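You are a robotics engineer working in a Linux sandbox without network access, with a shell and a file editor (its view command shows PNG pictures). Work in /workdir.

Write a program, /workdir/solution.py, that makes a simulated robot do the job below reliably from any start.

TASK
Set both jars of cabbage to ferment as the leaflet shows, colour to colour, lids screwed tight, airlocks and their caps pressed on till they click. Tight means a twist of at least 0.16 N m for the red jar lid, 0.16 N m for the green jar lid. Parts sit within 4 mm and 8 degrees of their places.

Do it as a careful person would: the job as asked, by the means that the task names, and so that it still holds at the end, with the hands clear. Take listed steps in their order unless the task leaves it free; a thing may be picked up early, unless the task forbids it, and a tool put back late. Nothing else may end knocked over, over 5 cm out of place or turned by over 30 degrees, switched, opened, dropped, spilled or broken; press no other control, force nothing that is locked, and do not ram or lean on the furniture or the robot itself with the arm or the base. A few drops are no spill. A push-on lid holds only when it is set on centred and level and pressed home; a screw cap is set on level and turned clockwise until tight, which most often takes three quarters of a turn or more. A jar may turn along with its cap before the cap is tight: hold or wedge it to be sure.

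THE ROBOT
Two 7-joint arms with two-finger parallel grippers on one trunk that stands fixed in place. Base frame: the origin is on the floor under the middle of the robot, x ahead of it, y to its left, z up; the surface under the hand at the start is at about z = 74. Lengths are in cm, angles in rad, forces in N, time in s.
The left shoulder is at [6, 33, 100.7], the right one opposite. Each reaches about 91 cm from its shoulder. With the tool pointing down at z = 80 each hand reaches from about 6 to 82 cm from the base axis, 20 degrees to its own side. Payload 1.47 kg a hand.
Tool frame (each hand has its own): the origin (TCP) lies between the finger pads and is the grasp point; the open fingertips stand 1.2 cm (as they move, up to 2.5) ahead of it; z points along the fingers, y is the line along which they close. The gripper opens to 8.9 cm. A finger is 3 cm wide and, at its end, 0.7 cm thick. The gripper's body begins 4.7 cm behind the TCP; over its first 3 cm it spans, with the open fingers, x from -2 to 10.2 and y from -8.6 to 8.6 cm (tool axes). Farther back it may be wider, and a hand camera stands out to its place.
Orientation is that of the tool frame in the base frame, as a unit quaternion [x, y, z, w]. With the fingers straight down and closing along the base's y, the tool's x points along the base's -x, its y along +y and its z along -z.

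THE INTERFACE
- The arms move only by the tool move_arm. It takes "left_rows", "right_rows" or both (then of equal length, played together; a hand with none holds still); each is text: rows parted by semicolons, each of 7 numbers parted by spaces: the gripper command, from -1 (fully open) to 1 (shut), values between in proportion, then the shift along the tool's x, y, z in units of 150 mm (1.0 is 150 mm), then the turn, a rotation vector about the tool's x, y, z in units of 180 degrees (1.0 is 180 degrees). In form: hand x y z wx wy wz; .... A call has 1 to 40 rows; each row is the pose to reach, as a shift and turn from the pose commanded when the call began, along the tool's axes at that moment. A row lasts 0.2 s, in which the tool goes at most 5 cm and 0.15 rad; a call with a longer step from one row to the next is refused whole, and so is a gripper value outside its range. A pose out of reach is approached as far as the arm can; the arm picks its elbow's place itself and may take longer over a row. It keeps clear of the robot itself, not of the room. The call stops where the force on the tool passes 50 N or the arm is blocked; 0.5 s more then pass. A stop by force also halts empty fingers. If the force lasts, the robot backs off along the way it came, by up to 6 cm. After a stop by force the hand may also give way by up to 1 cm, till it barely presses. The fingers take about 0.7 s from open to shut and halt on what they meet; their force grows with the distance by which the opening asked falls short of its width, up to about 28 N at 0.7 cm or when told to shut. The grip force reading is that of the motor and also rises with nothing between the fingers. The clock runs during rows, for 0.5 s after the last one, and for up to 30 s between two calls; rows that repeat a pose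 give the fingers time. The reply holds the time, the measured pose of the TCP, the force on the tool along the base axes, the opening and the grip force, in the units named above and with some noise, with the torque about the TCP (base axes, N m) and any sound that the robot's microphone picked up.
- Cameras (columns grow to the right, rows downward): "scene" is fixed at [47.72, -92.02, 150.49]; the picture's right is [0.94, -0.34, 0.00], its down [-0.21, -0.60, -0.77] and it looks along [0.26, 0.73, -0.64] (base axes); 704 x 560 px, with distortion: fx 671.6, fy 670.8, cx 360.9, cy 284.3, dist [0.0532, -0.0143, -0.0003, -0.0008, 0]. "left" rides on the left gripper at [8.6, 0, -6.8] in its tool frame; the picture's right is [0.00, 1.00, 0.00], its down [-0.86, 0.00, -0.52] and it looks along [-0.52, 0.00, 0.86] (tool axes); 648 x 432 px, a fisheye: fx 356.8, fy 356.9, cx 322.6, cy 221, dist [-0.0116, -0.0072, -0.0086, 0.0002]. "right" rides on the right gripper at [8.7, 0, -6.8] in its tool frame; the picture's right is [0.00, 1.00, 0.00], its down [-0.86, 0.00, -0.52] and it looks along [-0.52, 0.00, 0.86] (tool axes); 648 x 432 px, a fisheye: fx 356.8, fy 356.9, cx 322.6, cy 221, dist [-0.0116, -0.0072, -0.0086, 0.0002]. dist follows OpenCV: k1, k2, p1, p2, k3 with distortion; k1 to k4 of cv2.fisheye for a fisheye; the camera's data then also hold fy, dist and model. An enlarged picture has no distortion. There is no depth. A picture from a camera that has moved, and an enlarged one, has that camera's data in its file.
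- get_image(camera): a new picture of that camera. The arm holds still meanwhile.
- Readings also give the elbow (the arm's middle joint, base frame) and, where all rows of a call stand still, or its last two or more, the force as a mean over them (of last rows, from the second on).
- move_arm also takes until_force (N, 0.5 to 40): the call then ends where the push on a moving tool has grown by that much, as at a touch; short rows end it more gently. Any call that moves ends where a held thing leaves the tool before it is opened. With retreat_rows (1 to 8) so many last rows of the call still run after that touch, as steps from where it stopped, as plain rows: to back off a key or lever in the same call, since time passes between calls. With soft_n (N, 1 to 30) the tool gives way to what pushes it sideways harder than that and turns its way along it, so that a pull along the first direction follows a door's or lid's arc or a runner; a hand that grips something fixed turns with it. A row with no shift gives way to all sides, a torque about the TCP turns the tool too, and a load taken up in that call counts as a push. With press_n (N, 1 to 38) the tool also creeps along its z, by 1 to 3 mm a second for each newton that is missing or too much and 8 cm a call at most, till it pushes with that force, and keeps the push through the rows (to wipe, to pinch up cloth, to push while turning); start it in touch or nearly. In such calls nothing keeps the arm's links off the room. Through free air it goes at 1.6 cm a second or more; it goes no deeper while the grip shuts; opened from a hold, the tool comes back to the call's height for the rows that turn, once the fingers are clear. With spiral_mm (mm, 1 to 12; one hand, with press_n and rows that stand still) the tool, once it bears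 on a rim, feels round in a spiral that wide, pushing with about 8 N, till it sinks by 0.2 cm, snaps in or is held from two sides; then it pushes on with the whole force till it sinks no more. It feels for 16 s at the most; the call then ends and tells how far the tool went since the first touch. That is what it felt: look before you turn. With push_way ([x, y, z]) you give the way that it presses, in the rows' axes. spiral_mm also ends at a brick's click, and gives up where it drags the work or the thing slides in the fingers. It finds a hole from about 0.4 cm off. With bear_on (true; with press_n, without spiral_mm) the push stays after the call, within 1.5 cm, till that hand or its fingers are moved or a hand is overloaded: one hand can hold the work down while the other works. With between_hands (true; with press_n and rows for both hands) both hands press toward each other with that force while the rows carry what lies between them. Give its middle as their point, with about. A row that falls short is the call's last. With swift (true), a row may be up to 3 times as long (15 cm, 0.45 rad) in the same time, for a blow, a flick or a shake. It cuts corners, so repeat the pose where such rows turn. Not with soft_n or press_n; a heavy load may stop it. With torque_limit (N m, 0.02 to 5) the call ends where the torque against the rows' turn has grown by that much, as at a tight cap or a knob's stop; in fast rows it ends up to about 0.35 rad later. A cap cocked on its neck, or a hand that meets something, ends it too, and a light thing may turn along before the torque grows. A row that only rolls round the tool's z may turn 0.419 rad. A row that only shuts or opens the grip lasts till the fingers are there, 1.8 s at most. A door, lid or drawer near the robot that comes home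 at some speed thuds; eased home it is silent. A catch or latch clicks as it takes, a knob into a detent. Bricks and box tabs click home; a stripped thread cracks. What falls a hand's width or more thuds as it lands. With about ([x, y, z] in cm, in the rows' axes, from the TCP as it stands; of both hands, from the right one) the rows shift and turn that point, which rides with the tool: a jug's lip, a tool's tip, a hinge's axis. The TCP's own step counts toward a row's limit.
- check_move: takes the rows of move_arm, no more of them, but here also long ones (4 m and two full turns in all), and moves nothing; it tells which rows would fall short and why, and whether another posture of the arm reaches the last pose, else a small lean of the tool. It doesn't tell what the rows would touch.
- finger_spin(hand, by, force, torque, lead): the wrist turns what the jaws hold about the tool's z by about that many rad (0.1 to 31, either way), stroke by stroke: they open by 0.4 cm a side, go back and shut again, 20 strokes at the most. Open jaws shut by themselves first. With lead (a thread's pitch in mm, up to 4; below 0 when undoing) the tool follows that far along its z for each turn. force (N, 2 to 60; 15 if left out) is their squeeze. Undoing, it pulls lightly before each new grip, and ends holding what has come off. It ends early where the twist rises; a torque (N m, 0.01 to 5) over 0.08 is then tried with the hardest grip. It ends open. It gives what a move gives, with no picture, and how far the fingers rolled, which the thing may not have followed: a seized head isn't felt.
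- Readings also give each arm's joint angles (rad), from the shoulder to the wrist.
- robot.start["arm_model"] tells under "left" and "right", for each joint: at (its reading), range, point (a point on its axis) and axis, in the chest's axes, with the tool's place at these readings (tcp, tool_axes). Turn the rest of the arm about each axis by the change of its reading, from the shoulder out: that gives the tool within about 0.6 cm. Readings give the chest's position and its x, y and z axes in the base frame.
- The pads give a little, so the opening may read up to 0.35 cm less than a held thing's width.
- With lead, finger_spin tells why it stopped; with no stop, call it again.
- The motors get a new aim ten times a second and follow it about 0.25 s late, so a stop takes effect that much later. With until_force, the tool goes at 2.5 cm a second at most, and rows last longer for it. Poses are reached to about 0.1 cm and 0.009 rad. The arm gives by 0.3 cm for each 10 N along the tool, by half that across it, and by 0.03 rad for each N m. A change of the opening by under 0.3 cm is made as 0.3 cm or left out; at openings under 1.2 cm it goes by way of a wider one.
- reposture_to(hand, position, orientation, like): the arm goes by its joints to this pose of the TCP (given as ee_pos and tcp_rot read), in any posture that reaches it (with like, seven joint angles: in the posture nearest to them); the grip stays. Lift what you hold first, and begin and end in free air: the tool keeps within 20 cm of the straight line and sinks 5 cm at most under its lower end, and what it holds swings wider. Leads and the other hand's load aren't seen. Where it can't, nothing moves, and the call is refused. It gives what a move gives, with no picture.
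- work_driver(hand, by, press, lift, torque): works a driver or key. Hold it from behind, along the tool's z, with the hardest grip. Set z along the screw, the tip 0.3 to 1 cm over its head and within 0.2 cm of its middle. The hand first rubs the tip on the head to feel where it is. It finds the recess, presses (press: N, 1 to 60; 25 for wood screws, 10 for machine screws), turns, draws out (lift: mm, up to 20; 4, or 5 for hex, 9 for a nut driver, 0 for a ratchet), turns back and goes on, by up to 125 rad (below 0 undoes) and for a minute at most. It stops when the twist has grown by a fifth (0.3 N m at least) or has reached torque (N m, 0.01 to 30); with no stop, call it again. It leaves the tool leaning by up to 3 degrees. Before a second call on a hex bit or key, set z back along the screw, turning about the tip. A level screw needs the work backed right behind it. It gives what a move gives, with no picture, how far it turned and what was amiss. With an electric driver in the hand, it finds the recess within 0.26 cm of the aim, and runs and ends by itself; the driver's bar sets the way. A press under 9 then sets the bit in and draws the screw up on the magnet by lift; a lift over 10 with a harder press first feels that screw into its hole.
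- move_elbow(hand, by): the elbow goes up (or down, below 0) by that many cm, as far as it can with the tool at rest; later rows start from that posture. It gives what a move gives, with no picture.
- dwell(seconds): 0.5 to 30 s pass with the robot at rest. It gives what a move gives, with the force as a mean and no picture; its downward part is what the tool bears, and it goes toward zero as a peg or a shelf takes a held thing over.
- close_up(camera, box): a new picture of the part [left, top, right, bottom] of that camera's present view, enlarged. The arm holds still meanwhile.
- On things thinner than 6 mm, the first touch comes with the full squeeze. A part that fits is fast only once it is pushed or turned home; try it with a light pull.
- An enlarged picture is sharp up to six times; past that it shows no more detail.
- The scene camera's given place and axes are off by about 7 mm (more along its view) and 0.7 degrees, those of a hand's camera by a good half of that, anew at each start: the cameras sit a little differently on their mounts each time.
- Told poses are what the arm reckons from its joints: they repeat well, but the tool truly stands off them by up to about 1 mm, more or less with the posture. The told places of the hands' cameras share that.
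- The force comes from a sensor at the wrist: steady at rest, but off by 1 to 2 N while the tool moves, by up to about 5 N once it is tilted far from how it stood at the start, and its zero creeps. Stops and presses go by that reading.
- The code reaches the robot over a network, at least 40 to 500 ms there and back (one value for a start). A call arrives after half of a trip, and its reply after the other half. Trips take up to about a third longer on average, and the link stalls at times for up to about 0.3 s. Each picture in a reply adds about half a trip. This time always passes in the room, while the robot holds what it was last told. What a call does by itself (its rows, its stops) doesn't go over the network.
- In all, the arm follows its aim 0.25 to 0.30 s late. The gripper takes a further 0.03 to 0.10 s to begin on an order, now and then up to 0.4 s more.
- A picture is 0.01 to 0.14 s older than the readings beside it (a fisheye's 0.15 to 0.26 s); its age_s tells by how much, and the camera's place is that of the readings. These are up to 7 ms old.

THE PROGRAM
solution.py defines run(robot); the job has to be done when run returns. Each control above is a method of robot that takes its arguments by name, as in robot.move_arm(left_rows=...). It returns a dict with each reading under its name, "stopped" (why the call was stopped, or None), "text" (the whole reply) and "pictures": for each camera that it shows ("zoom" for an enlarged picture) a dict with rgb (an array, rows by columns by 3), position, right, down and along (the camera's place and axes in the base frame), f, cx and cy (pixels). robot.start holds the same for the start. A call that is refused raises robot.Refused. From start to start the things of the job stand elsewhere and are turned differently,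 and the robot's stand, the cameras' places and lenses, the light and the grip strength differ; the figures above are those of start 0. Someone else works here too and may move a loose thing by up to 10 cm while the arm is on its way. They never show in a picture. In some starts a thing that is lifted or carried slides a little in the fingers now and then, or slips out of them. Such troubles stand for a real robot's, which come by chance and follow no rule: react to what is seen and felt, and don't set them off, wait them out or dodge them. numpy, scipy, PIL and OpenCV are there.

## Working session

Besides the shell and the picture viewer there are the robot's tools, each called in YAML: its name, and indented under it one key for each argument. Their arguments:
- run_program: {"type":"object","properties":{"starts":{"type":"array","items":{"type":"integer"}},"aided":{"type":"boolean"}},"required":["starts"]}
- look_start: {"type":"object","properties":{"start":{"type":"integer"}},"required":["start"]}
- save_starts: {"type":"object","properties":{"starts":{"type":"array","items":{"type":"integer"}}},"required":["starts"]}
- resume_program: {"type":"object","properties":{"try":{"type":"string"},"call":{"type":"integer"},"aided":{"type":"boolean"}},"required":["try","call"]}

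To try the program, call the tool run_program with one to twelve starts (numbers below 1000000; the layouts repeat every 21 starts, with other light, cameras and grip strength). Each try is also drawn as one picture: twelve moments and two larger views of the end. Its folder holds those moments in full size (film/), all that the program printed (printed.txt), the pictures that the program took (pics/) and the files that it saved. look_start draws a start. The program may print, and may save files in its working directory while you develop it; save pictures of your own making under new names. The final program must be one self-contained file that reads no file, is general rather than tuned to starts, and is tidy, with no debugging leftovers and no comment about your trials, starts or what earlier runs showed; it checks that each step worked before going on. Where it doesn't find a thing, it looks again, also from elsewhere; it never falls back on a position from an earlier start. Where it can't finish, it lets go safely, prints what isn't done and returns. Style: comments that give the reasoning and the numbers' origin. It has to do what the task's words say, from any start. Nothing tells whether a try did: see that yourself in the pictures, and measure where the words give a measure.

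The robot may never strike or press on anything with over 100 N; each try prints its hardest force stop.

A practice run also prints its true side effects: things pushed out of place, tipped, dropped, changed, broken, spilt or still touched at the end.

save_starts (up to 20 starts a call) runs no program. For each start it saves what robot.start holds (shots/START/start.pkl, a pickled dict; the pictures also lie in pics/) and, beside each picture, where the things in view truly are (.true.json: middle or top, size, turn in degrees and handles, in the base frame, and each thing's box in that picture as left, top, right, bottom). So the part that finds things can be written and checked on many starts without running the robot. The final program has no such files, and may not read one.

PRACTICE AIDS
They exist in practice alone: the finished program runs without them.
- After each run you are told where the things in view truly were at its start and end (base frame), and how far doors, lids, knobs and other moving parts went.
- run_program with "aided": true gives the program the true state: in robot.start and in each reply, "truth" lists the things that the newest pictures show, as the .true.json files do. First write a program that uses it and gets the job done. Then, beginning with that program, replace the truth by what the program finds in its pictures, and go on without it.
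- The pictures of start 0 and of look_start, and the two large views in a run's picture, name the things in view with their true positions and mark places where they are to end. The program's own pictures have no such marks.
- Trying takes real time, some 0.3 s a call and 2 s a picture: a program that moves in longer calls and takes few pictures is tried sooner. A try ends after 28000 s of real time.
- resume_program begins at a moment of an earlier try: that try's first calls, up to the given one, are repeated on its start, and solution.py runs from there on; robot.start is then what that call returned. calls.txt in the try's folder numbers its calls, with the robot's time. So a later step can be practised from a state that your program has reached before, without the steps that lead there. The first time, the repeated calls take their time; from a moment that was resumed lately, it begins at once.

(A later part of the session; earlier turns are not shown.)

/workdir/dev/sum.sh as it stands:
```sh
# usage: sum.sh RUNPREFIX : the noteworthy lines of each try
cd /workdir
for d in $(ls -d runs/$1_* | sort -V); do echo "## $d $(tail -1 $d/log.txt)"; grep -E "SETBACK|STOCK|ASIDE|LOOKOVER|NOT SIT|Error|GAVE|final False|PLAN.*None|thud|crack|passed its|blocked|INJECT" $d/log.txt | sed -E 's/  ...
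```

run_program:
  starts: [136,137,139,140,141,142,143,144,145,146,150,151]
  aided: true

```text
start 136: the program ran to its end; ended at 879 s after 446 calls; force stops 0; side effects: none; picture: runs/047_start136/film.png
truly, at the start (base frame, cm): jar stand middle [63.7, 6.6, 75.6], turned -81.0 degrees; red cabbage jar middle [71.0, 59.1, 77.0], turned -176.0 degrees; glass weight middle [73.4, 31.6, 77.1], turned 125.0 degrees; airlock float middle [61.9, 35.9, 77.5], turned -88.0 degrees; white cabbage jar middle [70.0, -12.7, 82.4], turned -15.0 degrees; glass weight middle [45.6, 0.3, 75.5], turned -134.0 degrees; airlock float middle [64.5, -23.5, 77.5], turned -90.0 degrees; red jar lid middle [50.8, -14.0, 76.9], turned 61.0 degrees; red airlock middle [81.0, 39.2, 75.6], turned -108.0 degrees; red airlock cap middle [76.9, -39.5, 74.7], turned 47.0 degrees; green jar lid middle [46.8, 33.6, 76.9], turned 66.0 degrees; green airlock middle [45.9, -30.8, 75.8], turned -149.0 degrees; green airlock cap middle [44.9, 17.5, 74.7], turned -126.0 degrees; fermenting set right board middle [63.5, -23.5, 74.8], turned -90.0 degrees; fermenting set left board middle [60.9, 35.9, 74.8], turned -88.0 degrees
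truly, at the end (base frame, cm): jar stand middle [63.7, 6.6, 75.6], turned -82.0 degrees; red cabbage jar middle [62.9, 12.7, 82.0], turned 98.0 degrees; glass weight middle [64.7, 0.5, 87.0], turned 128.0 degrees; white cabbage jar middle [64.7, 0.5, 82.0], turned -82.0 degrees; glass weight middle [63.0, 12.7, 87.0], turned -139.0 degrees; red jar lid middle [62.9, 12.7, 88.8], turned 111.0 degrees; green jar lid middle [64.7, 0.5, 88.8], turned 86.0 degrees; green airlock middle [64.7, 0.5, 92.6], turned -67.0 degrees; green airlock cap middle [64.7, 0.5, 95.8], turned -165.0 degrees
Setback: the red airlock has moved.
Both jars are set up.

start 137: the program ran to its end; ended at 860 s after 450 calls; force stops 0; side effects: none; picture: runs/047_start137/film.png
truly, at the start (base frame, cm): jar stand middle [65.8, -10.3, 75.6], turned -94.0 degrees; red cabbage jar middle [58.2, 44.7, 77.5], turned 1.0 degrees; glass weight middle [57.2, 8.5, 77.1], turned 41.0 degrees; airlock float middle [62.1, 20.3, 77.5], turned -90.0 degrees; white cabbage jar middle [72.0, -63.3, 77.5], turned -6.0 degrees; glass weight middle [57.0, -52.3, 77.1], turned 37.0 degrees; airlock float middle [60.8, -40.3, 77.5], turned -87.0 degrees; red jar lid middle [69.0, -33.2, 76.9], turned -51.0 degrees; red airlock middle [82.7, 26.0, 75.6], turned -58.0 degrees; red airlock cap middle [47.6, -18.4, 74.7], turned 19.0 degrees; green jar lid middle [45.6, 9.6, 76.4], turned -148.0 degrees; green airlock middle [64.7, -60.5, 75.6], turned 93.0 degrees; green airlock cap middle [43.8, 24.3, 74.7], turned -79.0 degrees; fermenting set right board middle [59.8, -40.3, 74.8], turned -87.0 degrees; fermenting set left board middle [61.1, 20.3, 74.8], turned -90.0 degrees
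truly, at the end (base frame, cm): jar stand middle [65.4, -10.3, 75.6], turned -99.0 degrees; red cabbage jar middle [66.4, -4.1, 82.0], turned 80.0 degrees; glass weight middle [66.4, -4.1, 87.0], turned 21.0 degrees; white cabbage jar middle [64.5, -16.4, 82.0], turned 79.0 degrees; glass weight middle [64.6, -16.4, 87.0], turned 34.0 degrees; red jar lid middle [66.4, -4.1, 88.8], turned -34.0 degrees; red airlock middle [66.4, -4.1, 92.6], turned -143.0 degrees; red airlock cap middle [66.4, -4.1, 95.8], turned 64.0 degrees; green jar lid middle [64.5, -16.4, 88.8], turned 179.0 degrees; green airlock middle [64.5, -16.4, 92.6], turned 153.0 degrees; green airlock cap middle [64.5, -16.4, 95.8], turned -82.0 degrees
Both jars are set up.

start 139: the program ran to its end; ended at 789 s after 435 calls; force stops 0; side effects: none; picture: runs/047_start139/film.png
truly, at the start (base frame, cm): jar stand middle [67.5, -16.0, 75.6], turned -86.0 degrees; red cabbage jar middle [60.7, 38.0, 77.0], turned 101.0 degrees; glass weight middle [56.5, 16.6, 77.1], turned 87.0 degrees; airlock float middle [64.5, 15.5, 77.5], turned -90.0 degrees; white cabbage jar middle [60.0, -52.1, 82.4], turned -101.0 degrees; glass weight middle [51.6, -54.5, 77.1], turned 94.0 degrees; airlock float middle [64.5, -43.5, 77.5], turned -90.0 degrees; red jar lid middle [49.1, -35.0, 76.9], turned -7.0 degrees; red airlock middle [73.0, 35.5, 75.6], turned 101.0 degrees; red airlock cap middle [72.6, -54.0, 76.3], turned 29.0 degrees; green jar lid middle [80.0, 19.4, 76.3], turned 144.0 degrees; green airlock middle [45.1, -44.8, 75.6], turned 126.0 degrees; green airlock cap middle [49.7, -10.4, 74.7], turned -169.0 degrees; fermenting set right board middle [63.5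, -43.5, 74.8], turned -90.0 degrees; fermenting set left board middle [63.5, 15.5, 74.8], turned -90.0 degrees
truly, at the end (base frame, cm): jar stand middle [67.4, -15.9, 75.6], turned -87.0 degrees; red cabbage jar middle [67.1, -9.7, 82.0], turned -88.0 degrees; glass weight middle [67.1, -9.6, 87.0], turned 46.0 degrees; airlock float middle [67.2, -9.7, 93.1], turned -103.0 degrees; white cabbage jar middle [67.7, -22.1, 82.0], turned -87.0 degrees; glass weight middle [67.7, -22.1, 87.0], turned 167.0 degrees; red jar lid middle [67.1, -9.7, 88.8], turned 56.0 degrees; red airlock middle [67.1, -9.7, 92.6], turned 40.0 degrees; red airlock cap middle [67.1, -9.7, 95.8], turned 37.0 degrees; green jar lid middle [67.7, -22.1, 88.8], turned 128.0 degrees; green airlock middle [67.7, -22.1, 92.6], turned -72.0 degrees; green airlock cap middle [67.7, -22.1, 95.8], turned 107.0 degrees
Setback: the red airlock has moved.
Both jars are set up.

start 140: the program ran to its end; ended at 794 s after 425 calls; force stops 0; side effects: none; picture: runs/047_start140/film.png
truly, at the start (base frame, cm): jar stand middle [64.6, 6.6, 75.6], turned -83.0 degrees; red cabbage jar middle [72.7, 28.6, 82.4], turned 7.0 degrees; glass weight middle [53.6, 9.2, 75.5], turned 95.0 degrees; airlock float middle [64.3, 39.3, 77.5], turned -91.0 degrees; white cabbage jar middle [86.2, -23.5, 77.0], turned 3.0 degrees; glass weight middle [59.5, -30.2, 77.1], turned -106.0 degrees; airlock float middle [62.3, -22.4, 77.5], turned -90.0 degrees; red jar lid middle [48.6, -17.7, 76.9], turned -167.0 degrees; red airlock middle [75.1, 19.7, 75.6], turned 88.0 degrees; red airlock cap middle [61.4, -37.2, 74.7], turned 27.0 degrees; green jar lid middle [64.7,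 27.2, 76.9], turned -3.0 degrees; green airlock middle [77.3, -40.4, 75.6], turned 89.0 degrees; green airlock cap middle [49.0, 18.1, 74.7], turned 16.0 degrees; folded green t-shirt middle [59.1, -61.9, 79.2], turned -90.0 degrees; folded grey t-shirt middle [59.7, -62.5, 77.1], turned -89.0 degrees; folded red t-shirt middle [60.0, -62.0, 75.0], turned -91.0 degrees
truly, at the end (base frame, cm): jar stand middle [64.6, 6.5, 75.6], turned -83.0 degrees; red cabbage jar middle [63.8, 12.6, 82.0], turned -83.0 degrees; glass weight middle [63.9, 12.6, 87.0], turned 127.0 degrees; white cabbage jar middle [65.3, 0.4, 82.0], turned 96.0 degrees; glass weight middle [65.4, 0.5, 87.0], turned -128.0 degrees; red jar lid middle [63.8, 12.6, 88.8], turned -114.0 degrees; red airlock middle [63.8, 12.6, 92.6], turned 73.0 degrees; red airlock cap middle [63.8, 12.6, 95.8], turned 143.0 degrees; green jar lid middle [65.3, 0.4, 88.8], turned -29.0 degrees; green airlock middle [65.3, 0.4, 92.6], turned -65.0 degrees; green airlock cap middle [65.3, 0.4, 95.8], turned 11.0 degrees
Both jars are set up.

start 141: the program ran to its end; ended at 951 s after 477 calls; force stops 0; side effects: none; picture: runs/047_start141/film.png
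truly, at the start (base frame, cm): jar stand middle [62.5, -12.2, 75.6], turned -103.0 degrees; red cabbage jar middle [50.1, 11.9, 82.4], turned 55.0 degrees; glass weight middle [44.8, 1.6, 75.5], turned 140.0 degrees; airlock float middle [63.3, 19.9, 77.5], turned -92.0 degrees; white cabbage jar middle [85.1, -38.9, 77.0], turned -95.0 degrees; glass weight middle [74.7, -27.2, 76.3], turned -175.0 degrees; airlock float middle [62.1, -41.3, 77.5], turned -94.0 degrees; red jar lid middle [61.5, -55.4, 76.4], turned 51.0 degrees; red airlock middle [86.0, 25.9, 75.6], turned 166.0 degrees; red airlock cap middle [54.7, -31.6, 76.3], turned -64.0 degrees; green jar lid middle [62.1, 30.2, 76.9], turned -71.0 degrees; green airlock middle [87.4, -55.4, 75.6], turned -4.0 degrees; green airlock cap middle [44.4, -6.8, 74.7], turned -53.0 degrees; fermenting set left board middle [62.3, 19.9, 74.8], turned -92.0 degrees; fermenting set right board middle [61.1, -41.2, 74.8], turned -94.0 degrees
truly, at the end (base frame, cm): jar stand middle [62.1, -12.2, 75.6], turned -106.0 degrees; red cabbage jar middle [63.9, -6.3, 82.0], turned 75.0 degrees; glass weight middle [64.0, -6.4, 87.0], turned 165.0 degrees; airlock float middle [63.8, -6.3, 93.1], turned -94.0 degrees; white cabbage jar middle [60.4, -18.2, 82.0], turned -107.0 degrees; glass weight middle [60.5, -18.2, 87.0], turned -168.0 degrees; red jar lid middle [63.9, -6.3, 88.8], turned 65.0 degrees; red airlock middle [63.9, -6.3, 92.6], turned 62.0 degrees; red airlock cap middle [63.9, -6.3, 95.8], turned -113.0 degrees; green jar lid middle [60.4, -18.2, 88.8], turned -129.0 degrees; green airlock middle [60.4, -18.2, 92.6], turned -117.0 degrees; green airlock cap middle [60.4, -18.2, 95.8], turned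 -62.0 degrees
Both jars are set up.

start 142: the program ran to its end; ended at 975 s after 530 calls; force stops 0; side effects: none; picture: runs/047_start142/film.png
truly, at the start (base frame, cm): jar stand middle [65.5, -0.5, 75.6], turned -92.0 degrees; red cabbage jar middle [50.1, 42.7, 82.4], turned 91.0 degrees; glass weight middle [73.1, 30.0, 77.1], turned 80.0 degrees; airlock float middle [62.0, 30.2, 77.5], turned -92.0 degrees; white cabbage jar middle [62.8, -52.3, 78.1], turned 7.0 degrees; glass weight middle [69.0, -18.6, 77.1], turned -6.0 degrees; airlock float middle [64.8, -29.4, 77.5], turned -87.0 degrees; red jar lid middle [49.6, 2.0, 75.3], turned 107.0 degrees; red airlock middle [80.3, 42.1, 75.6], turned -97.0 degrees; red airlock cap middle [49.5, -42.4, 75.7], turned -9.0 degrees; green jar lid middle [54.8, 24.2, 76.9], turned -21.0 degrees; green airlock middle [85.2, -25.0, 75.6], turned 95.0 degrees; green airlock cap middle [65.3, 44.4, 75.5], turned 74.0 degrees; fermenting set left board middle [61.0, 30.2, 74.8], turned -92.0 degrees; fermenting set right board middle [63.8, -29.5, 74.8], turned -87.0 degrees
truly, at the end (base frame, cm): jar stand middle [65.5, -0.5, 75.6], turned -94.0 degrees; red cabbage jar middle [65.9, 5.6, 82.0], turned 85.0 degrees; glass weight middle [65.2, -6.8, 87.0], turned -21.0 degrees; white cabbage jar middle [65.1, -6.8, 82.0], turned -96.0 degrees; glass weight middle [65.9, 5.5, 87.0], turned 23.0 degrees; red jar lid middle [65.9, 5.6, 88.8], turned 110.0 degrees; red airlock middle [65.9, 5.6, 92.6], turned -119.0 degrees; red airlock cap middle [65.9, 5.6, 95.8], turned 128.0 degrees; green jar lid middle [65.1, -6.8, 88.8], turned 4.0 degrees; green airlock middle [65.1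, -6.8, 92.6], turned -154.0 degrees; green airlock cap middle [65.1, -6.8, 95.8], turned -27.0 degrees
Setback: the red jar has turned in the fingers.
Setback: the red lid has moved.
Both jars are set up.

start 143: the program ran to its end; ended at 885 s after 485 calls; force stops 0; side effects: none; picture: runs/047_start143/film.png
truly, at the start (base frame, cm): jar stand middle [64.8, -3.0, 75.6], turned -93.0 degrees; red cabbage jar middle [70.5, 41.9, 80.8], turned 129.0 degrees; glass weight middle [76.6, 11.1, 76.4], turned -97.0 degrees; airlock float middle [65.1, 25.6, 77.5], turned -91.0 degrees; white cabbage jar middle [64.4, -47.0, 82.4], turned -104.0 degrees; glass weight middle [67.4, -28.4, 77.1], turned 15.0 degrees; airlock float middle [63.7, -34.5, 77.5], turned -86.0 degrees; red jar lid middle [46.3, -35.1, 76.4], turned -109.0 degrees; red airlock middle [46.4, 29.4, 75.6], turned -79.0 degrees; red airlock cap middle [49.8, -12.4, 74.7], turned 42.0 degrees; green jar lid middle [52.5, -1.8, 75.3], turned 132.0 degrees; green airlock middle [76.6, -8.9, 75.6], turned -44.0 degrees; green airlock cap middle [50.1, 38.9, 75.7], turned 160.0 degrees; fermenting set left board middle [64.1, 25.6, 74.8], turned -91.0 degrees
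truly, at the end (base frame, cm): jar stand middle [64.8, -3.0, 75.6], turned -95.0 degrees; red cabbage jar middle [65.3, 3.2, 82.0], turned 85.0 degrees; glass weight middle [65.3, 3.2, 87.0], turned 175.0 degrees; white cabbage jar middle [64.3, -9.2, 82.0], turned -95.0 degrees; glass weight middle [64.3, -9.1, 87.0], turned 25.0 degrees; red jar lid middle [65.3, 3.2, 88.8], turned 36.0 degrees; red airlock middle [65.3, 3.2, 92.6], turned -72.0 degrees; red airlock cap middle [65.3, 3.2, 95.8], turned 79.0 degrees; green jar lid middle [64.3, -9.2, 88.8], turned 96.0 degrees; green airlock middle [64.3, -9.2, 92.6], turned -131.0 degrees; green airlock cap middle [64.3, -9.2, 95.8], turned 29.0 degrees
Both jars are set up.

start 144: the program ran to its end; ended at 832 s after 444 calls; force stops 0; side effects: none; picture: runs/047_start144/film.png
truly, at the start (base frame, cm): jar stand middle [65.8, -4.5, 75.6], turned -110.0 degrees; red cabbage jar middle [67.8, 45.9, 80.8], turned -31.0 degrees; glass weight middle [51.1, -4.7, 75.5], turned 109.0 degrees; airlock float middle [64.2, 28.9, 77.5], turned -91.0 degrees; white cabbage jar middle [90.3, -42.7, 77.5], turned -92.0 degrees; glass weight middle [45.1, -24.8, 75.5], turned -60.0 degrees; airlock float middle [64.7, -34.5, 77.5], turned -91.0 degrees; red jar lid middle [54.4, -30.5, 76.9], turned 100.0 degrees; red airlock middle [72.3, 35.8, 78.1], turned -91.0 degrees; red airlock cap middle [70.6, -31.8, 76.3], turned -162.0 degrees; green jar lid middle [48.5, 8.5, 75.3], turned 17.0 degrees; green airlock middle [65.9, -49.2, 75.6], turned -83.0 degrees; green airlock cap middle [69.7, 25.4, 76.3], turned 21.0 degrees; fermenting set left board middle [63.2, 28.9, 74.8],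 turned -91.0 degrees; fermenting set right board middle [63.7, -34.5, 74.8], turned -91.0 degrees
truly, at the end (base frame, cm): jar stand middle [65.9, -4.5, 75.6], turned -111.0 degrees; red cabbage jar middle [68.0, 1.2, 82.0], turned -111.0 degrees; glass weight middle [67.9, 1.1, 87.0], turned 144.0 degrees; white cabbage jar middle [63.6, -10.3, 82.0], turned 68.0 degrees; glass weight middle [63.7, -10.2, 87.0], turned 22.0 degrees; red jar lid middle [68.0, 1.2, 88.8], turned 169.0 degrees; red airlock middle [68.0, 1.2, 92.6], turned -124.0 degrees; red airlock cap middle [68.0, 1.2, 95.8], turned -147.0 degrees; green jar lid middle [63.6, -10.3, 88.8], turned -6.0 degrees; green airlock middle [63.6, -10.3, 92.6], turned 131.0 degrees; green airlock cap middle [63.6, -10.3, 95.8], turned -29.0 degrees
Setback: the weight slipped out of the fingers.
Both jars are set up.

start 145: the program ran to its end; ended at 822 s after 451 calls; force stops 0; side effects: none; picture: runs/047_start145/film.png
truly, at the start (base frame, cm): jar stand middle [63.5, 4.9, 75.6], turned -87.0 degrees; red cabbage jar middle [60.1, 46.6, 82.4], turned -162.0 degrees; glass weight middle [52.5, 28.2, 77.1], turned -122.0 degrees; airlock float middle [62.2, 34.2, 77.5], turned -95.0 degrees; white cabbage jar middle [58.3, -27.5, 82.4], turned -180.0 degrees; glass weight middle [47.2, -22.0, 76.5], turned 109.0 degrees; airlock float middle [64.5, -23.5, 77.5], turned -90.0 degrees; red jar lid middle [60.6, -39.9, 75.3], turned -47.0 degrees; red airlock middle [83.8, 42.8, 75.6], turned 79.0 degrees; red airlock cap middle [45.1, -14.6, 74.7], turned -5.0 degrees; green jar lid middle [46.7, 46.6, 76.3], turned 112.0 degrees; green airlock middle [76.5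, -1.4, 75.6], turned 17.0 degrees; green airlock cap middle [74.9, 32.9, 76.3], turned -97.0 degrees; fermenting set right board middle [63.5, -23.5, 74.8], turned -90.0 degrees; fermenting set left board middle [61.2, 34.3, 74.8], turned -95.0 degrees
truly, at the end (base frame, cm): jar stand middle [63.4, 4.9, 75.6], turned -88.0 degrees; red cabbage jar middle [63.3, 11.1, 82.0], turned 93.0 degrees; glass weight middle [63.3, 11.1, 87.0], turned -177.0 degrees; white cabbage jar middle [63.7, -1.3, 82.0], turned -89.0 degrees; glass weight middle [63.8, -1.4, 87.0], turned 46.0 degrees; red jar lid middle [63.3, 11.1, 88.8], turned 60.0 degrees; red airlock middle [63.3, 11.1, 92.6], turned -67.0 degrees; red airlock cap middle [63.3, 11.1, 95.8], turned 1.0 degrees; green jar lid middle [63.7, -1.3, 88.8], turned -75.0 degrees; green airlock middle [63.7, -1.3, 92.6], turned -145.0 degrees; green airlock cap middle [63.7, -1.3, 95.8], turned -149.0 degrees
Both jars are set up.

start 146: the program ran to its end; ended at 741 s after 376 calls; force stops 0; side effects: none; picture: runs/047_start146/film.png
truly, at the start (base frame, cm): jar stand middle [60.7, -3.0, 75.6], turned -95.0 degrees; red cabbage jar middle [47.0, 7.3, 80.8], turned -107.0 degrees; glass weight middle [70.7, 18.5, 77.1], turned -48.0 degrees; airlock float middle [63.0, 28.5, 77.5], turned -89.0 degrees; white cabbage jar middle [70.9, -32.1, 82.4], turned 73.0 degrees; glass weight middle [63.1, -44.4, 77.1], turned 173.0 degrees; airlock float middle [64.2, -32.5, 77.5], turned -92.0 degrees; red jar lid middle [45.1, -36.8, 75.3], turned 146.0 degrees; red airlock middle [72.1, 1.1, 75.6], turned 118.0 degrees; red airlock cap middle [56.0, -31.2, 76.3], turned 49.0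 degrees; green jar lid middle [47.5, 38.3, 76.9], turned 92.0 degrees; green airlock middle [66.3, -53.2, 75.6], turned -126.0 degrees; green airlock cap middle [59.2, 34.1, 76.3], turned -29.0 degrees; fermenting set left board middle [62.0, 28.5, 74.8], turned -89.0 degrees; fermenting set right board middle [63.2, -32.4, 74.8], turned -92.0 degrees
truly, at the end (base frame, cm): jar stand middle [60.5, -3.0, 75.6], turned -97.0 degrees; red cabbage jar middle [61.3, 3.2, 82.0], turned -99.0 degrees; glass weight middle [61.3, 3.2, 87.0], turned -53.0 degrees; white cabbage jar middle [59.9, -9.1, 82.0], turned 83.0 degrees; glass weight middle [60.0, -9.1, 87.0], turned -157.0 degrees; red jar lid middle [61.3, 3.2, 88.8], turned 176.0 degrees; red airlock middle [61.3, 3.2, 92.6], turned -111.0 degrees; red airlock cap middle [61.3, 3.2, 95.8], turned -177.0 degrees; green jar lid middle [59.9, -9.1, 88.8], turned 63.0 degrees; green airlock middle [59.9, -9.1, 92.6], turned -58.0 degrees; green airlock cap middle [59.9, -9.1, 95.8], turned -97.0 degrees
Both jars are set up.

start 150: the program ran to its end; ended at 892 s after 473 calls; force stops 0; side effects: none; picture: runs/047_start150/film.png
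truly, at the start (base frame, cm): jar stand middle [68.5, 1.0, 75.6], turned -90.0 degrees; red cabbage jar middle [94.3, 33.2, 77.0], turned -80.0 degrees; glass weight middle [74.8, 22.4, 77.1], turned -56.0 degrees; airlock float middle [69.5, 30.5, 77.5], turned -90.0 degrees; white cabbage jar middle [79.9, 6.8, 80.8], turned 103.0 degrees; glass weight middle [57.3, -6.0, 75.5], turned 108.0 degrees; airlock float middle [67.4, -29.7, 77.5], turned -99.0 degrees; red jar lid middle [64.9, -17.5, 76.9], turned 71.0 degrees; red airlock middle [53.2, 7.9, 75.6], turned 149.0 degrees; red airlock cap middle [49.7, -32.6, 75.7], turned 69.0 degrees; green jar lid middle [70.2, 39.7, 76.9], turned 85.0 degrees; green airlock middle [80.3, -3.4, 75.6], turned -105.0 degrees; green airlock cap middle [55.0, 34.3, 76.3], turned 29.0 degrees; fermenting set right board middle [66.5, -29.5, 74.8], turned -99.0 degrees
truly, at the end (base frame, cm): jar stand middle [68.6, 1.1, 75.6], turned -92.0 degrees; red cabbage jar middle [68.8, 7.3, 82.0], turned -94.0 degrees; glass weight middle [68.9, 7.4, 87.0], turned -62.0 degrees; white cabbage jar middle [68.3, -5.2, 82.0], turned 87.0 degrees; glass weight middle [68.3, -5.2, 87.0], turned 58.0 degrees; red jar lid middle [68.8, 7.3, 88.8], turned 134.0 degrees; red airlock middle [68.8, 7.3, 92.6], turned 81.0 degrees; red airlock cap middle [68.8, 7.3, 95.8], turned -140.0 degrees; green jar lid middle [68.3, -5.2, 88.8], turned 75.0 degrees; green airlock middle [68.3, -5.2, 92.6], turned -156.0 degrees; green airlock cap middle [68.3, -5.2, 95.8], turned 50.0 degrees
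Both jars are set up.

start 151: the program ran to its end; ended at 1195 s after 523 calls; force stops 0; side effects: none; picture: runs/047_start151/film.png
truly, at the start (base frame, cm): jar stand middle [64.9, -14.1, 75.6], turned -90.0 degrees; red cabbage jar middle [47.3, -0.8, 80.8], turned -81.0 degrees; glass weight middle [52.7, -12.6, 75.5], turned -21.0 degrees; airlock float middle [64.5, 15.5, 77.5], turned -90.0 degrees; white cabbage jar middle [88.4, -53.9, 77.0], turned -96.0 degrees; glass weight middle [59.8, -52.6, 77.1], turned -65.0 degrees; airlock float middle [64.1, -42.9, 77.5], turned -89.0 degrees; red jar lid middle [46.6, -33.0, 76.4], turned 54.0 degrees; red airlock middle [76.9, 38.2, 75.6], turned 144.0 degrees; red airlock cap middle [69.8, -53.3, 76.3], turned 84.0 degrees; green jar lid middle [57.4, 3.9, 76.9], turned 159.0 degrees; green airlock middle [80.4, -62.3, 75.6], turned -3.0 degrees; green airlock cap middle [70.4, 25.0, 76.3], turned 12.0 degrees; fermenting set left board middle [63.5, 15.5, 74.8], turned -90.0 degrees; fermenting set right board middle [63.1, -42.9, 74.8], turned -89.0 degrees
truly, at the end (base frame, cm): jar stand middle [64.8, -14.0, 75.6], turned -91.0 degrees; red cabbage jar middle [64.9, -7.8, 82.0], turned -92.0 degrees; glass weight middle [64.9, -7.8, 87.0], turned -31.0 degrees; white cabbage jar middle [64.7, -20.3, 82.0], turned -92.0 degrees; glass weight middle [64.8, -20.3, 87.0], turned 12.0 degrees; red jar lid middle [64.9, -7.8, 88.8], turned -24.0 degrees; red airlock middle [64.9, -7.8, 92.6], turned 82.0 degrees; red airlock cap middle [64.9, -7.8, 95.8], turned 132.0 degrees; green jar lid middle [64.7, -20.3, 88.8], turned 138.0 degrees; green airlock middle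 [64.7, -20.3, 92.6], turned -79.0 degrees; green airlock cap middle [64.7, -20.3, 95.8], turned -73.0 degrees
Setback: the weight slipped out of the fingers.
Setback: there is no way to take the weight.
Setback: there is no way to take the weight.
Setback: there is no way to take the weight.
Setback: the weight has turned in the fingers.
Setback: the fingers did not get hold of the red cap.
Both jars are set up.
```

```bash
cd /workdir && bash dev/sum.sh 047
```

```text
## runs/047_start136 878 c446 END cpu 90
107 c35 PLAN red jar left tilt 0 hold 90 w6.0 open 7.6 final False cost 5.2
478 c209 PLAN red airlock left tilt 30 hold -120 w3.2 open 4.8 final False cost 6.2
486 c213 SETBACK the red airlock has moved
503 c222 PLAN red airlock left tilt 30 hold 90 w7.08 open 8.7 final False cost 6.7
## runs/047_start137 860 c448 END cpu 93
72 c31 STOCK green cap at 43.7 24.5 75.1 t23 err -0.10 0.19 0.40 t0
106 c35 PLAN red jar left tilt 15 hold 75 w7.0 open 8.6 final False cost 7.0
185 c79 PLAN green jar right tilt 60 hold 150 w7.0 open 8.6 final False cost 34.8
216 c98 PLAN green jar right tilt 30 hold -60 w7.0 open 8.6 final False cost 6.5
## runs/047_start139 789 c434 END cpu 89
349 c161 PLAN green lid left tilt 23 hold 45 w5.95 open 7.6 final False cost 5.1
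467 c212 SETBACK the red airlock has moved
479 c220 PLAN red airlock left tilt 15 hold 90 w7.08 open 8.7 final False cost 6.3
## runs/047_start140 794 c424 END cpu 85
154 c61 PLAN green jar right tilt 30 hold 120 w6.0 open 7.6 final False cost 11.0
## runs/047_start141 951 c477 END cpu 91
162 c61 PLAN green jar right tilt 15 hold 105 w6.0 open 7.6 final False cost 5.8
410 c182 PLAN green lid left tilt 15 hold -15 w5.95 open 7.6 final False cost 4.5
535 c240 PLAN red airlock left tilt 30 hold 120 w3.2 open 4.8 final False cost 6.9
642 c300 PLAN green airlock right tilt 38 hold 90 w7.08 open 8.7 final False cost 7.2
## runs/047_start142 975 c529 END cpu 97
121 c43 SETBACK the red jar has turned in the fingers
136 c54 ==== LOOKOVER red
256 c118 PLAN green jar right tilt 15 hold 75 w7.0 open 8.6 final False cost 7.2
414 c213 SETBACK the red lid has moved
504 c248 PLAN green lid right tilt 15 hold 15 w5.95 open 7.6 final False cost 4.4
612 c296 PLAN red airlock left tilt 15 hold 90 w7.08 open 8.7 final False cost 6.4
## runs/047_start143 885 c484 END cpu 87
68 c31 ==== ASIDE weight
103 c35 PLAN weight right tilt 48 hold 15 w0.8 open 3.4 final False cost 0.4
127 c50 ==== ASIDE green airlock
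134 c55 PLAN green airlock right tilt 45 hold -45 w3.2 open 4.8 final False cost 0.8
329 c172 PLAN red lid right tilt 21 hold -45 w5.95 open 7.6 final False cost 4.3
510 c247 PLAN red airlock right tilt 8 hold 90 w7.08 open 8.7 final False cost 7.3
## runs/047_start144 832 c444 END cpu 90
148 c60 PLAN green jar right tilt 30 hold 120 w7.0 open 8.6 final False cost 10.6
283 c136 SETBACK the weight slipped out of the fingers
327 c166 PLAN red lid right tilt 15 hold 15 w5.95 open 7.6 final False cost 4.9
559 c271 PLAN green airlock right tilt 8 hold 90 w7.08 open 8.7 final False cost 6.3
## runs/047_start145 822 c449 END cpu 95
66 c31 ==== ASIDE green airlock
100 c35 PLAN green airlock left tilt 30 hold -60 w3.2 open 4.8 final False cost 0.9
263 c130 PLAN weight right tilt 44 hold -45 w0.8 open 1.6 final False cost 4.7
325 c172 PLAN red lid right tilt 30 hold -30 w5.95 open 7.6 final False cost 4.5
## runs/047_start146 741 c376 END cpu 77
72 c31 ==== ASIDE red airlock
108 c35 PLAN red airlock left tilt 15 hold 105 w3.2 open 4.8 final False cost 1.4
## runs/047_start150 892 c473 END cpu 93
69 c31 ==== ASIDE green airlock
106 c35 PLAN green airlock right tilt 45 hold 135 w3.2 open 4.8 final False cost 1.5
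143 c56 PLAN red jar left tilt 45 hold 135 w6.0 open 7.6 final False cost 6.7
355 c177 PLAN red lid left tilt 30 hold -30 w5.95 open 7.6 final False cost 4.4
465 c224 PLAN green lid left tilt 15 hold 15 w5.95 open 7.6 final False cost 4.4
## runs/047_start151 1195 c519 END cpu 134
170 c59 PLAN green jar right tilt 30 hold 120 w6.0 open 7.6 final False cost 11.4
344 c132 SETBACK the weight slipped out of the fingers
346 c134 ==== LOOKOVER green
372 c146 PLAN weight None
372 c146 PLAN weight None
372 c146 SETBACK there is no way to take the weight
383 c150 PLAN weight None
383 c150 PLAN weight None
383 c150 SETBACK there is no way to take the weight
396 c155 PLAN weight None
396 c155 PLAN weight None
396 c155 SETBACK there is no way to take the weight
406 c160 PLAN weight right tilt 0 hold 90 w3.1 open 8.3 final False cost 22.0
436 c168 SETBACK the weight has turned in the fingers
449 c175 PLAN weight right tilt 7 hold 90 w3.1 open 4.7 final False cost 15.7
494 c194 PLAN weight left tilt 75 hold -15 w4.4 open 6.0 final False cost 7.1
606 c238 PLAN red lid right tilt 6 hold -30 w5.95 open 7.6 final False cost 4.4
1057 c444 SETBACK the fingers did not get hold of the red cap
```

```bash
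cd /workdir && ls && ls runs 2>/dev/null | tail -20; cat dev/build.sh; cat dev/domes.py; cat dev/sum.sh; wc -l src/*.py
```

```text
backup
data
dev
pics
runs
shots
solution.py
src
start0
042_start1018
042_start1019
042_start1020
042_start1021
042_start1022
044_start1019
045_start1011
046_start1011
047_start136
047_start137
047_start139
047_start140
047_start141
047_start142
047_start143
047_start144
047_start145
047_start146
047_start150
047_start151
# usage: build.sh [final] | build.sh 'STOP=("lid","red")' 'RESUME=("/workdir/runs/X/states.pkl",N)'
cd /workdir
if [ "$1" = final ]; then cat src/*.py > solution.py; else (cat src/*.py; echo; echo "STOP=RESUME=None;MAXSET=6"; for a in "$@"; do echo "$a"; done; cat dev/probe.py) > solution.py; fi
python3 -c "import ast;ast.parse(open('solution.py').read())"
"""usage: domes.py RUNPREFIX -> /tmp/a.png: for each try, both airlocks just before capping and both caps after."""
import sys,glob,re,cv2,numpy as np
sys.path.insert(0,'/workdir/dev');from mont import mont
ims=[]
for run in sorted(glob.glob(f'/workdir/runs/{sys.argv[1]}_*')):
    calls=[l.split()[-1] for l in open(run+'/calls.txt')]
    zooms=sorted(glob.glob(run+'/pics/*_zoom.png'),key=lambda f:int(f.split('/')[-1].split('_')[0]))
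    s=''.join('z' if c=='close_up' else '.' for c in calls);assert s.count('z')==len(zooms)
    for m in list(re.finditer('zzz',s))[-2:]:
        k=s[:m.start()].count('z')
        for f in(zooms[k-1],zooms[k+3]):
            im=cv2.resize(cv2.imread(f)[...,::-1],(120,120),interpolation=cv2.INTER_AREA).copy();cv2.putText(im,run.split('start')[1],(2,12),0,.42,(255,255,0),1,cv2.LINE_AA);ims.append(im)
mont(ims,'/tmp/a.png',12,120)
# usage: sum.sh RUNPREFIX : the noteworthy lines of each try
cd /workdir
for d in $(ls -d runs/$1_* | sort -V); do echo "## $d $(tail -1 $d/log.txt)"; grep -E "SETBACK|STOCK|ASIDE|LOOKOVER|NOT SIT|Error|GAVE|final False|PLAN.*None|thud|crack|passed its|blocked|INJECT" $d/log.txt | sed -E 's/ F .* w / w /' | cut -c1-${2:-120}; awk '/==== STEP/{if(n>2)printf "%s:%d probes; ",s,n; s=$5" "$6;n=0} /un=[37]( |$)/{n++} END{if(n>2)printf "%s:%d probes",s,n; print ""}' $d/log.txt | grep .; done
   232 src/a_geometry.py
    55 src/b_calibrate.py
   122 src/c_shapes.py
   204 src/d_vision.py
   151 src/e_search.py
   106 src/f_world.py
   263 src/g_plan.py
   328 src/h_hand.py
   126 src/i_eyes.py
   418 src/j_job.py
  2005 total
```

```bash
cd /workdir && python3 dev/domes.py 047 && bash dev/sum.sh 047 && ls runs/047_start136 runs/047_start136/film
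```

```text
## runs/047_start136 878 c446 END cpu 90
107 c35 PLAN red jar left tilt 0 hold 90 w6.0 open 7.6 final False cost 5.2
478 c209 PLAN red airlock left tilt 30 hold -120 w3.2 open 4.8 final False cost 6.2
486 c213 SETBACK the red airlock has moved
503 c222 PLAN red airlock left tilt 30 hold 90 w7.08 open 8.7 final False cost 6.7
## runs/047_start137 860 c448 END cpu 93
72 c31 STOCK green cap at 43.7 24.5 75.1 t23 err -0.10 0.19 0.40 t0
106 c35 PLAN red jar left tilt 15 hold 75 w7.0 open 8.6 final False cost 7.0
185 c79 PLAN green jar right tilt 60 hold 150 w7.0 open 8.6 final False cost 34.8
216 c98 PLAN green jar right tilt 30 hold -60 w7.0 open 8.6 final False cost 6.5
## runs/047_start139 789 c434 END cpu 89
349 c161 PLAN green lid left tilt 23 hold 45 w5.95 open 7.6 final False cost 5.1
467 c212 SETBACK the red airlock has moved
479 c220 PLAN red airlock left tilt 15 hold 90 w7.08 open 8.7 final False cost 6.3
## runs/047_start140 794 c424 END cpu 85
154 c61 PLAN green jar right tilt 30 hold 120 w6.0 open 7.6 final False cost 11.0
## runs/047_start141 951 c477 END cpu 91
162 c61 PLAN green jar right tilt 15 hold 105 w6.0 open 7.6 final False cost 5.8
410 c182 PLAN green lid left tilt 15 hold -15 w5.95 open 7.6 final False cost 4.5
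535 c240 PLAN red airlock left tilt 30 hold 120 w3.2 open 4.8 final False cost 6.9
642 c300 PLAN green airlock right tilt 38 hold 90 w7.08 open 8.7 final False cost 7.2
## runs/047_start142 975 c529 END cpu 97
121 c43 SETBACK the red jar has turned in the fingers
136 c54 ==== LOOKOVER red
256 c118 PLAN green jar right tilt 15 hold 75 w7.0 open 8.6 final False cost 7.2
414 c213 SETBACK the red lid has moved
504 c248 PLAN green lid right tilt 15 hold 15 w5.95 open 7.6 final False cost 4.4
612 c296 PLAN red airlock left tilt 15 hold 90 w7.08 open 8.7 final False cost 6.4
## runs/047_start143 885 c484 END cpu 87
68 c31 ==== ASIDE weight
103 c35 PLAN weight right tilt 48 hold 15 w0.8 open 3.4 final False cost 0.4
127 c50 ==== ASIDE green airlock
134 c55 PLAN green airlock right tilt 45 hold -45 w3.2 open 4.8 final False cost 0.8
329 c172 PLAN red lid right tilt 21 hold -45 w5.95 open 7.6 final False cost 4.3
510 c247 PLAN red airlock right tilt 8 hold 90 w7.08 open 8.7 final False cost 7.3
## runs/047_start144 832 c444 END cpu 90
148 c60 PLAN green jar right tilt 30 hold 120 w7.0 open 8.6 final False cost 10.6
283 c136 SETBACK the weight slipped out of the fingers
327 c166 PLAN red lid right tilt 15 hold 15 w5.95 open 7.6 final False cost 4.9
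559 c271 PLAN green airlock right tilt 8 hold 90 w7.08 open 8.7 final False cost 6.3
## runs/047_start145 822 c449 END cpu 95
66 c31 ==== ASIDE green airlock
100 c35 PLAN green airlock left tilt 30 hold -60 w3.2 open 4.8 final False cost 0.9
263 c130 PLAN weight right tilt 44 hold -45 w0.8 open 1.6 final False cost 4.7
325 c172 PLAN red lid right tilt 30 hold -30 w5.95 open 7.6 final False cost 4.5
## runs/047_start146 741 c376 END cpu 77
72 c31 ==== ASIDE red airlock
108 c35 PLAN red airlock left tilt 15 hold 105 w3.2 open 4.8 final False cost 1.4
## runs/047_start150 892 c473 END cpu 93
69 c31 ==== ASIDE green airlock
106 c35 PLAN green airlock right tilt 45 hold 135 w3.2 open 4.8 final False cost 1.5
143 c56 PLAN red jar left tilt 45 hold 135 w6.0 open 7.6 final False cost 6.7
355 c177 PLAN red lid left tilt 30 hold -30 w5.95 open 7.6 final False cost 4.4
465 c224 PLAN green lid left tilt 15 hold 15 w5.95 open 7.6 final False cost 4.4
## runs/047_start151 1195 c519 END cpu 134
170 c59 PLAN green jar right tilt 30 hold 120 w6.0 open 7.6 final False cost 11.4
344 c132 SETBACK the weight slipped out of the fingers
346 c134 ==== LOOKOVER green
372 c146 PLAN weight None
372 c146 PLAN weight None
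372 c146 SETBACK there is no way to take the weight
383 c150 PLAN weight None
383 c150 PLAN weight None
383 c150 SETBACK there is no way to take the weight
396 c155 PLAN weight None
396 c155 PLAN weight None
396 c155 SETBACK there is no way to take the weight
406 c160 PLAN weight right tilt 0 hold 90 w3.1 open 8.3 final False cost 22.0
436 c168 SETBACK the weight has turned in the fingers
449 c175 PLAN weight right tilt 7 hold 90 w3.1 open 4.7 final False cost 15.7
494 c194 PLAN weight left tilt 75 hold -15 w4.4 open 6.0 final False cost 7.1
606 c238 PLAN red lid right tilt 6 hold -30 w5.95 open 7.6 final False cost 4.4
1057 c444 SETBACK the fingers did not get hold of the red cap
```

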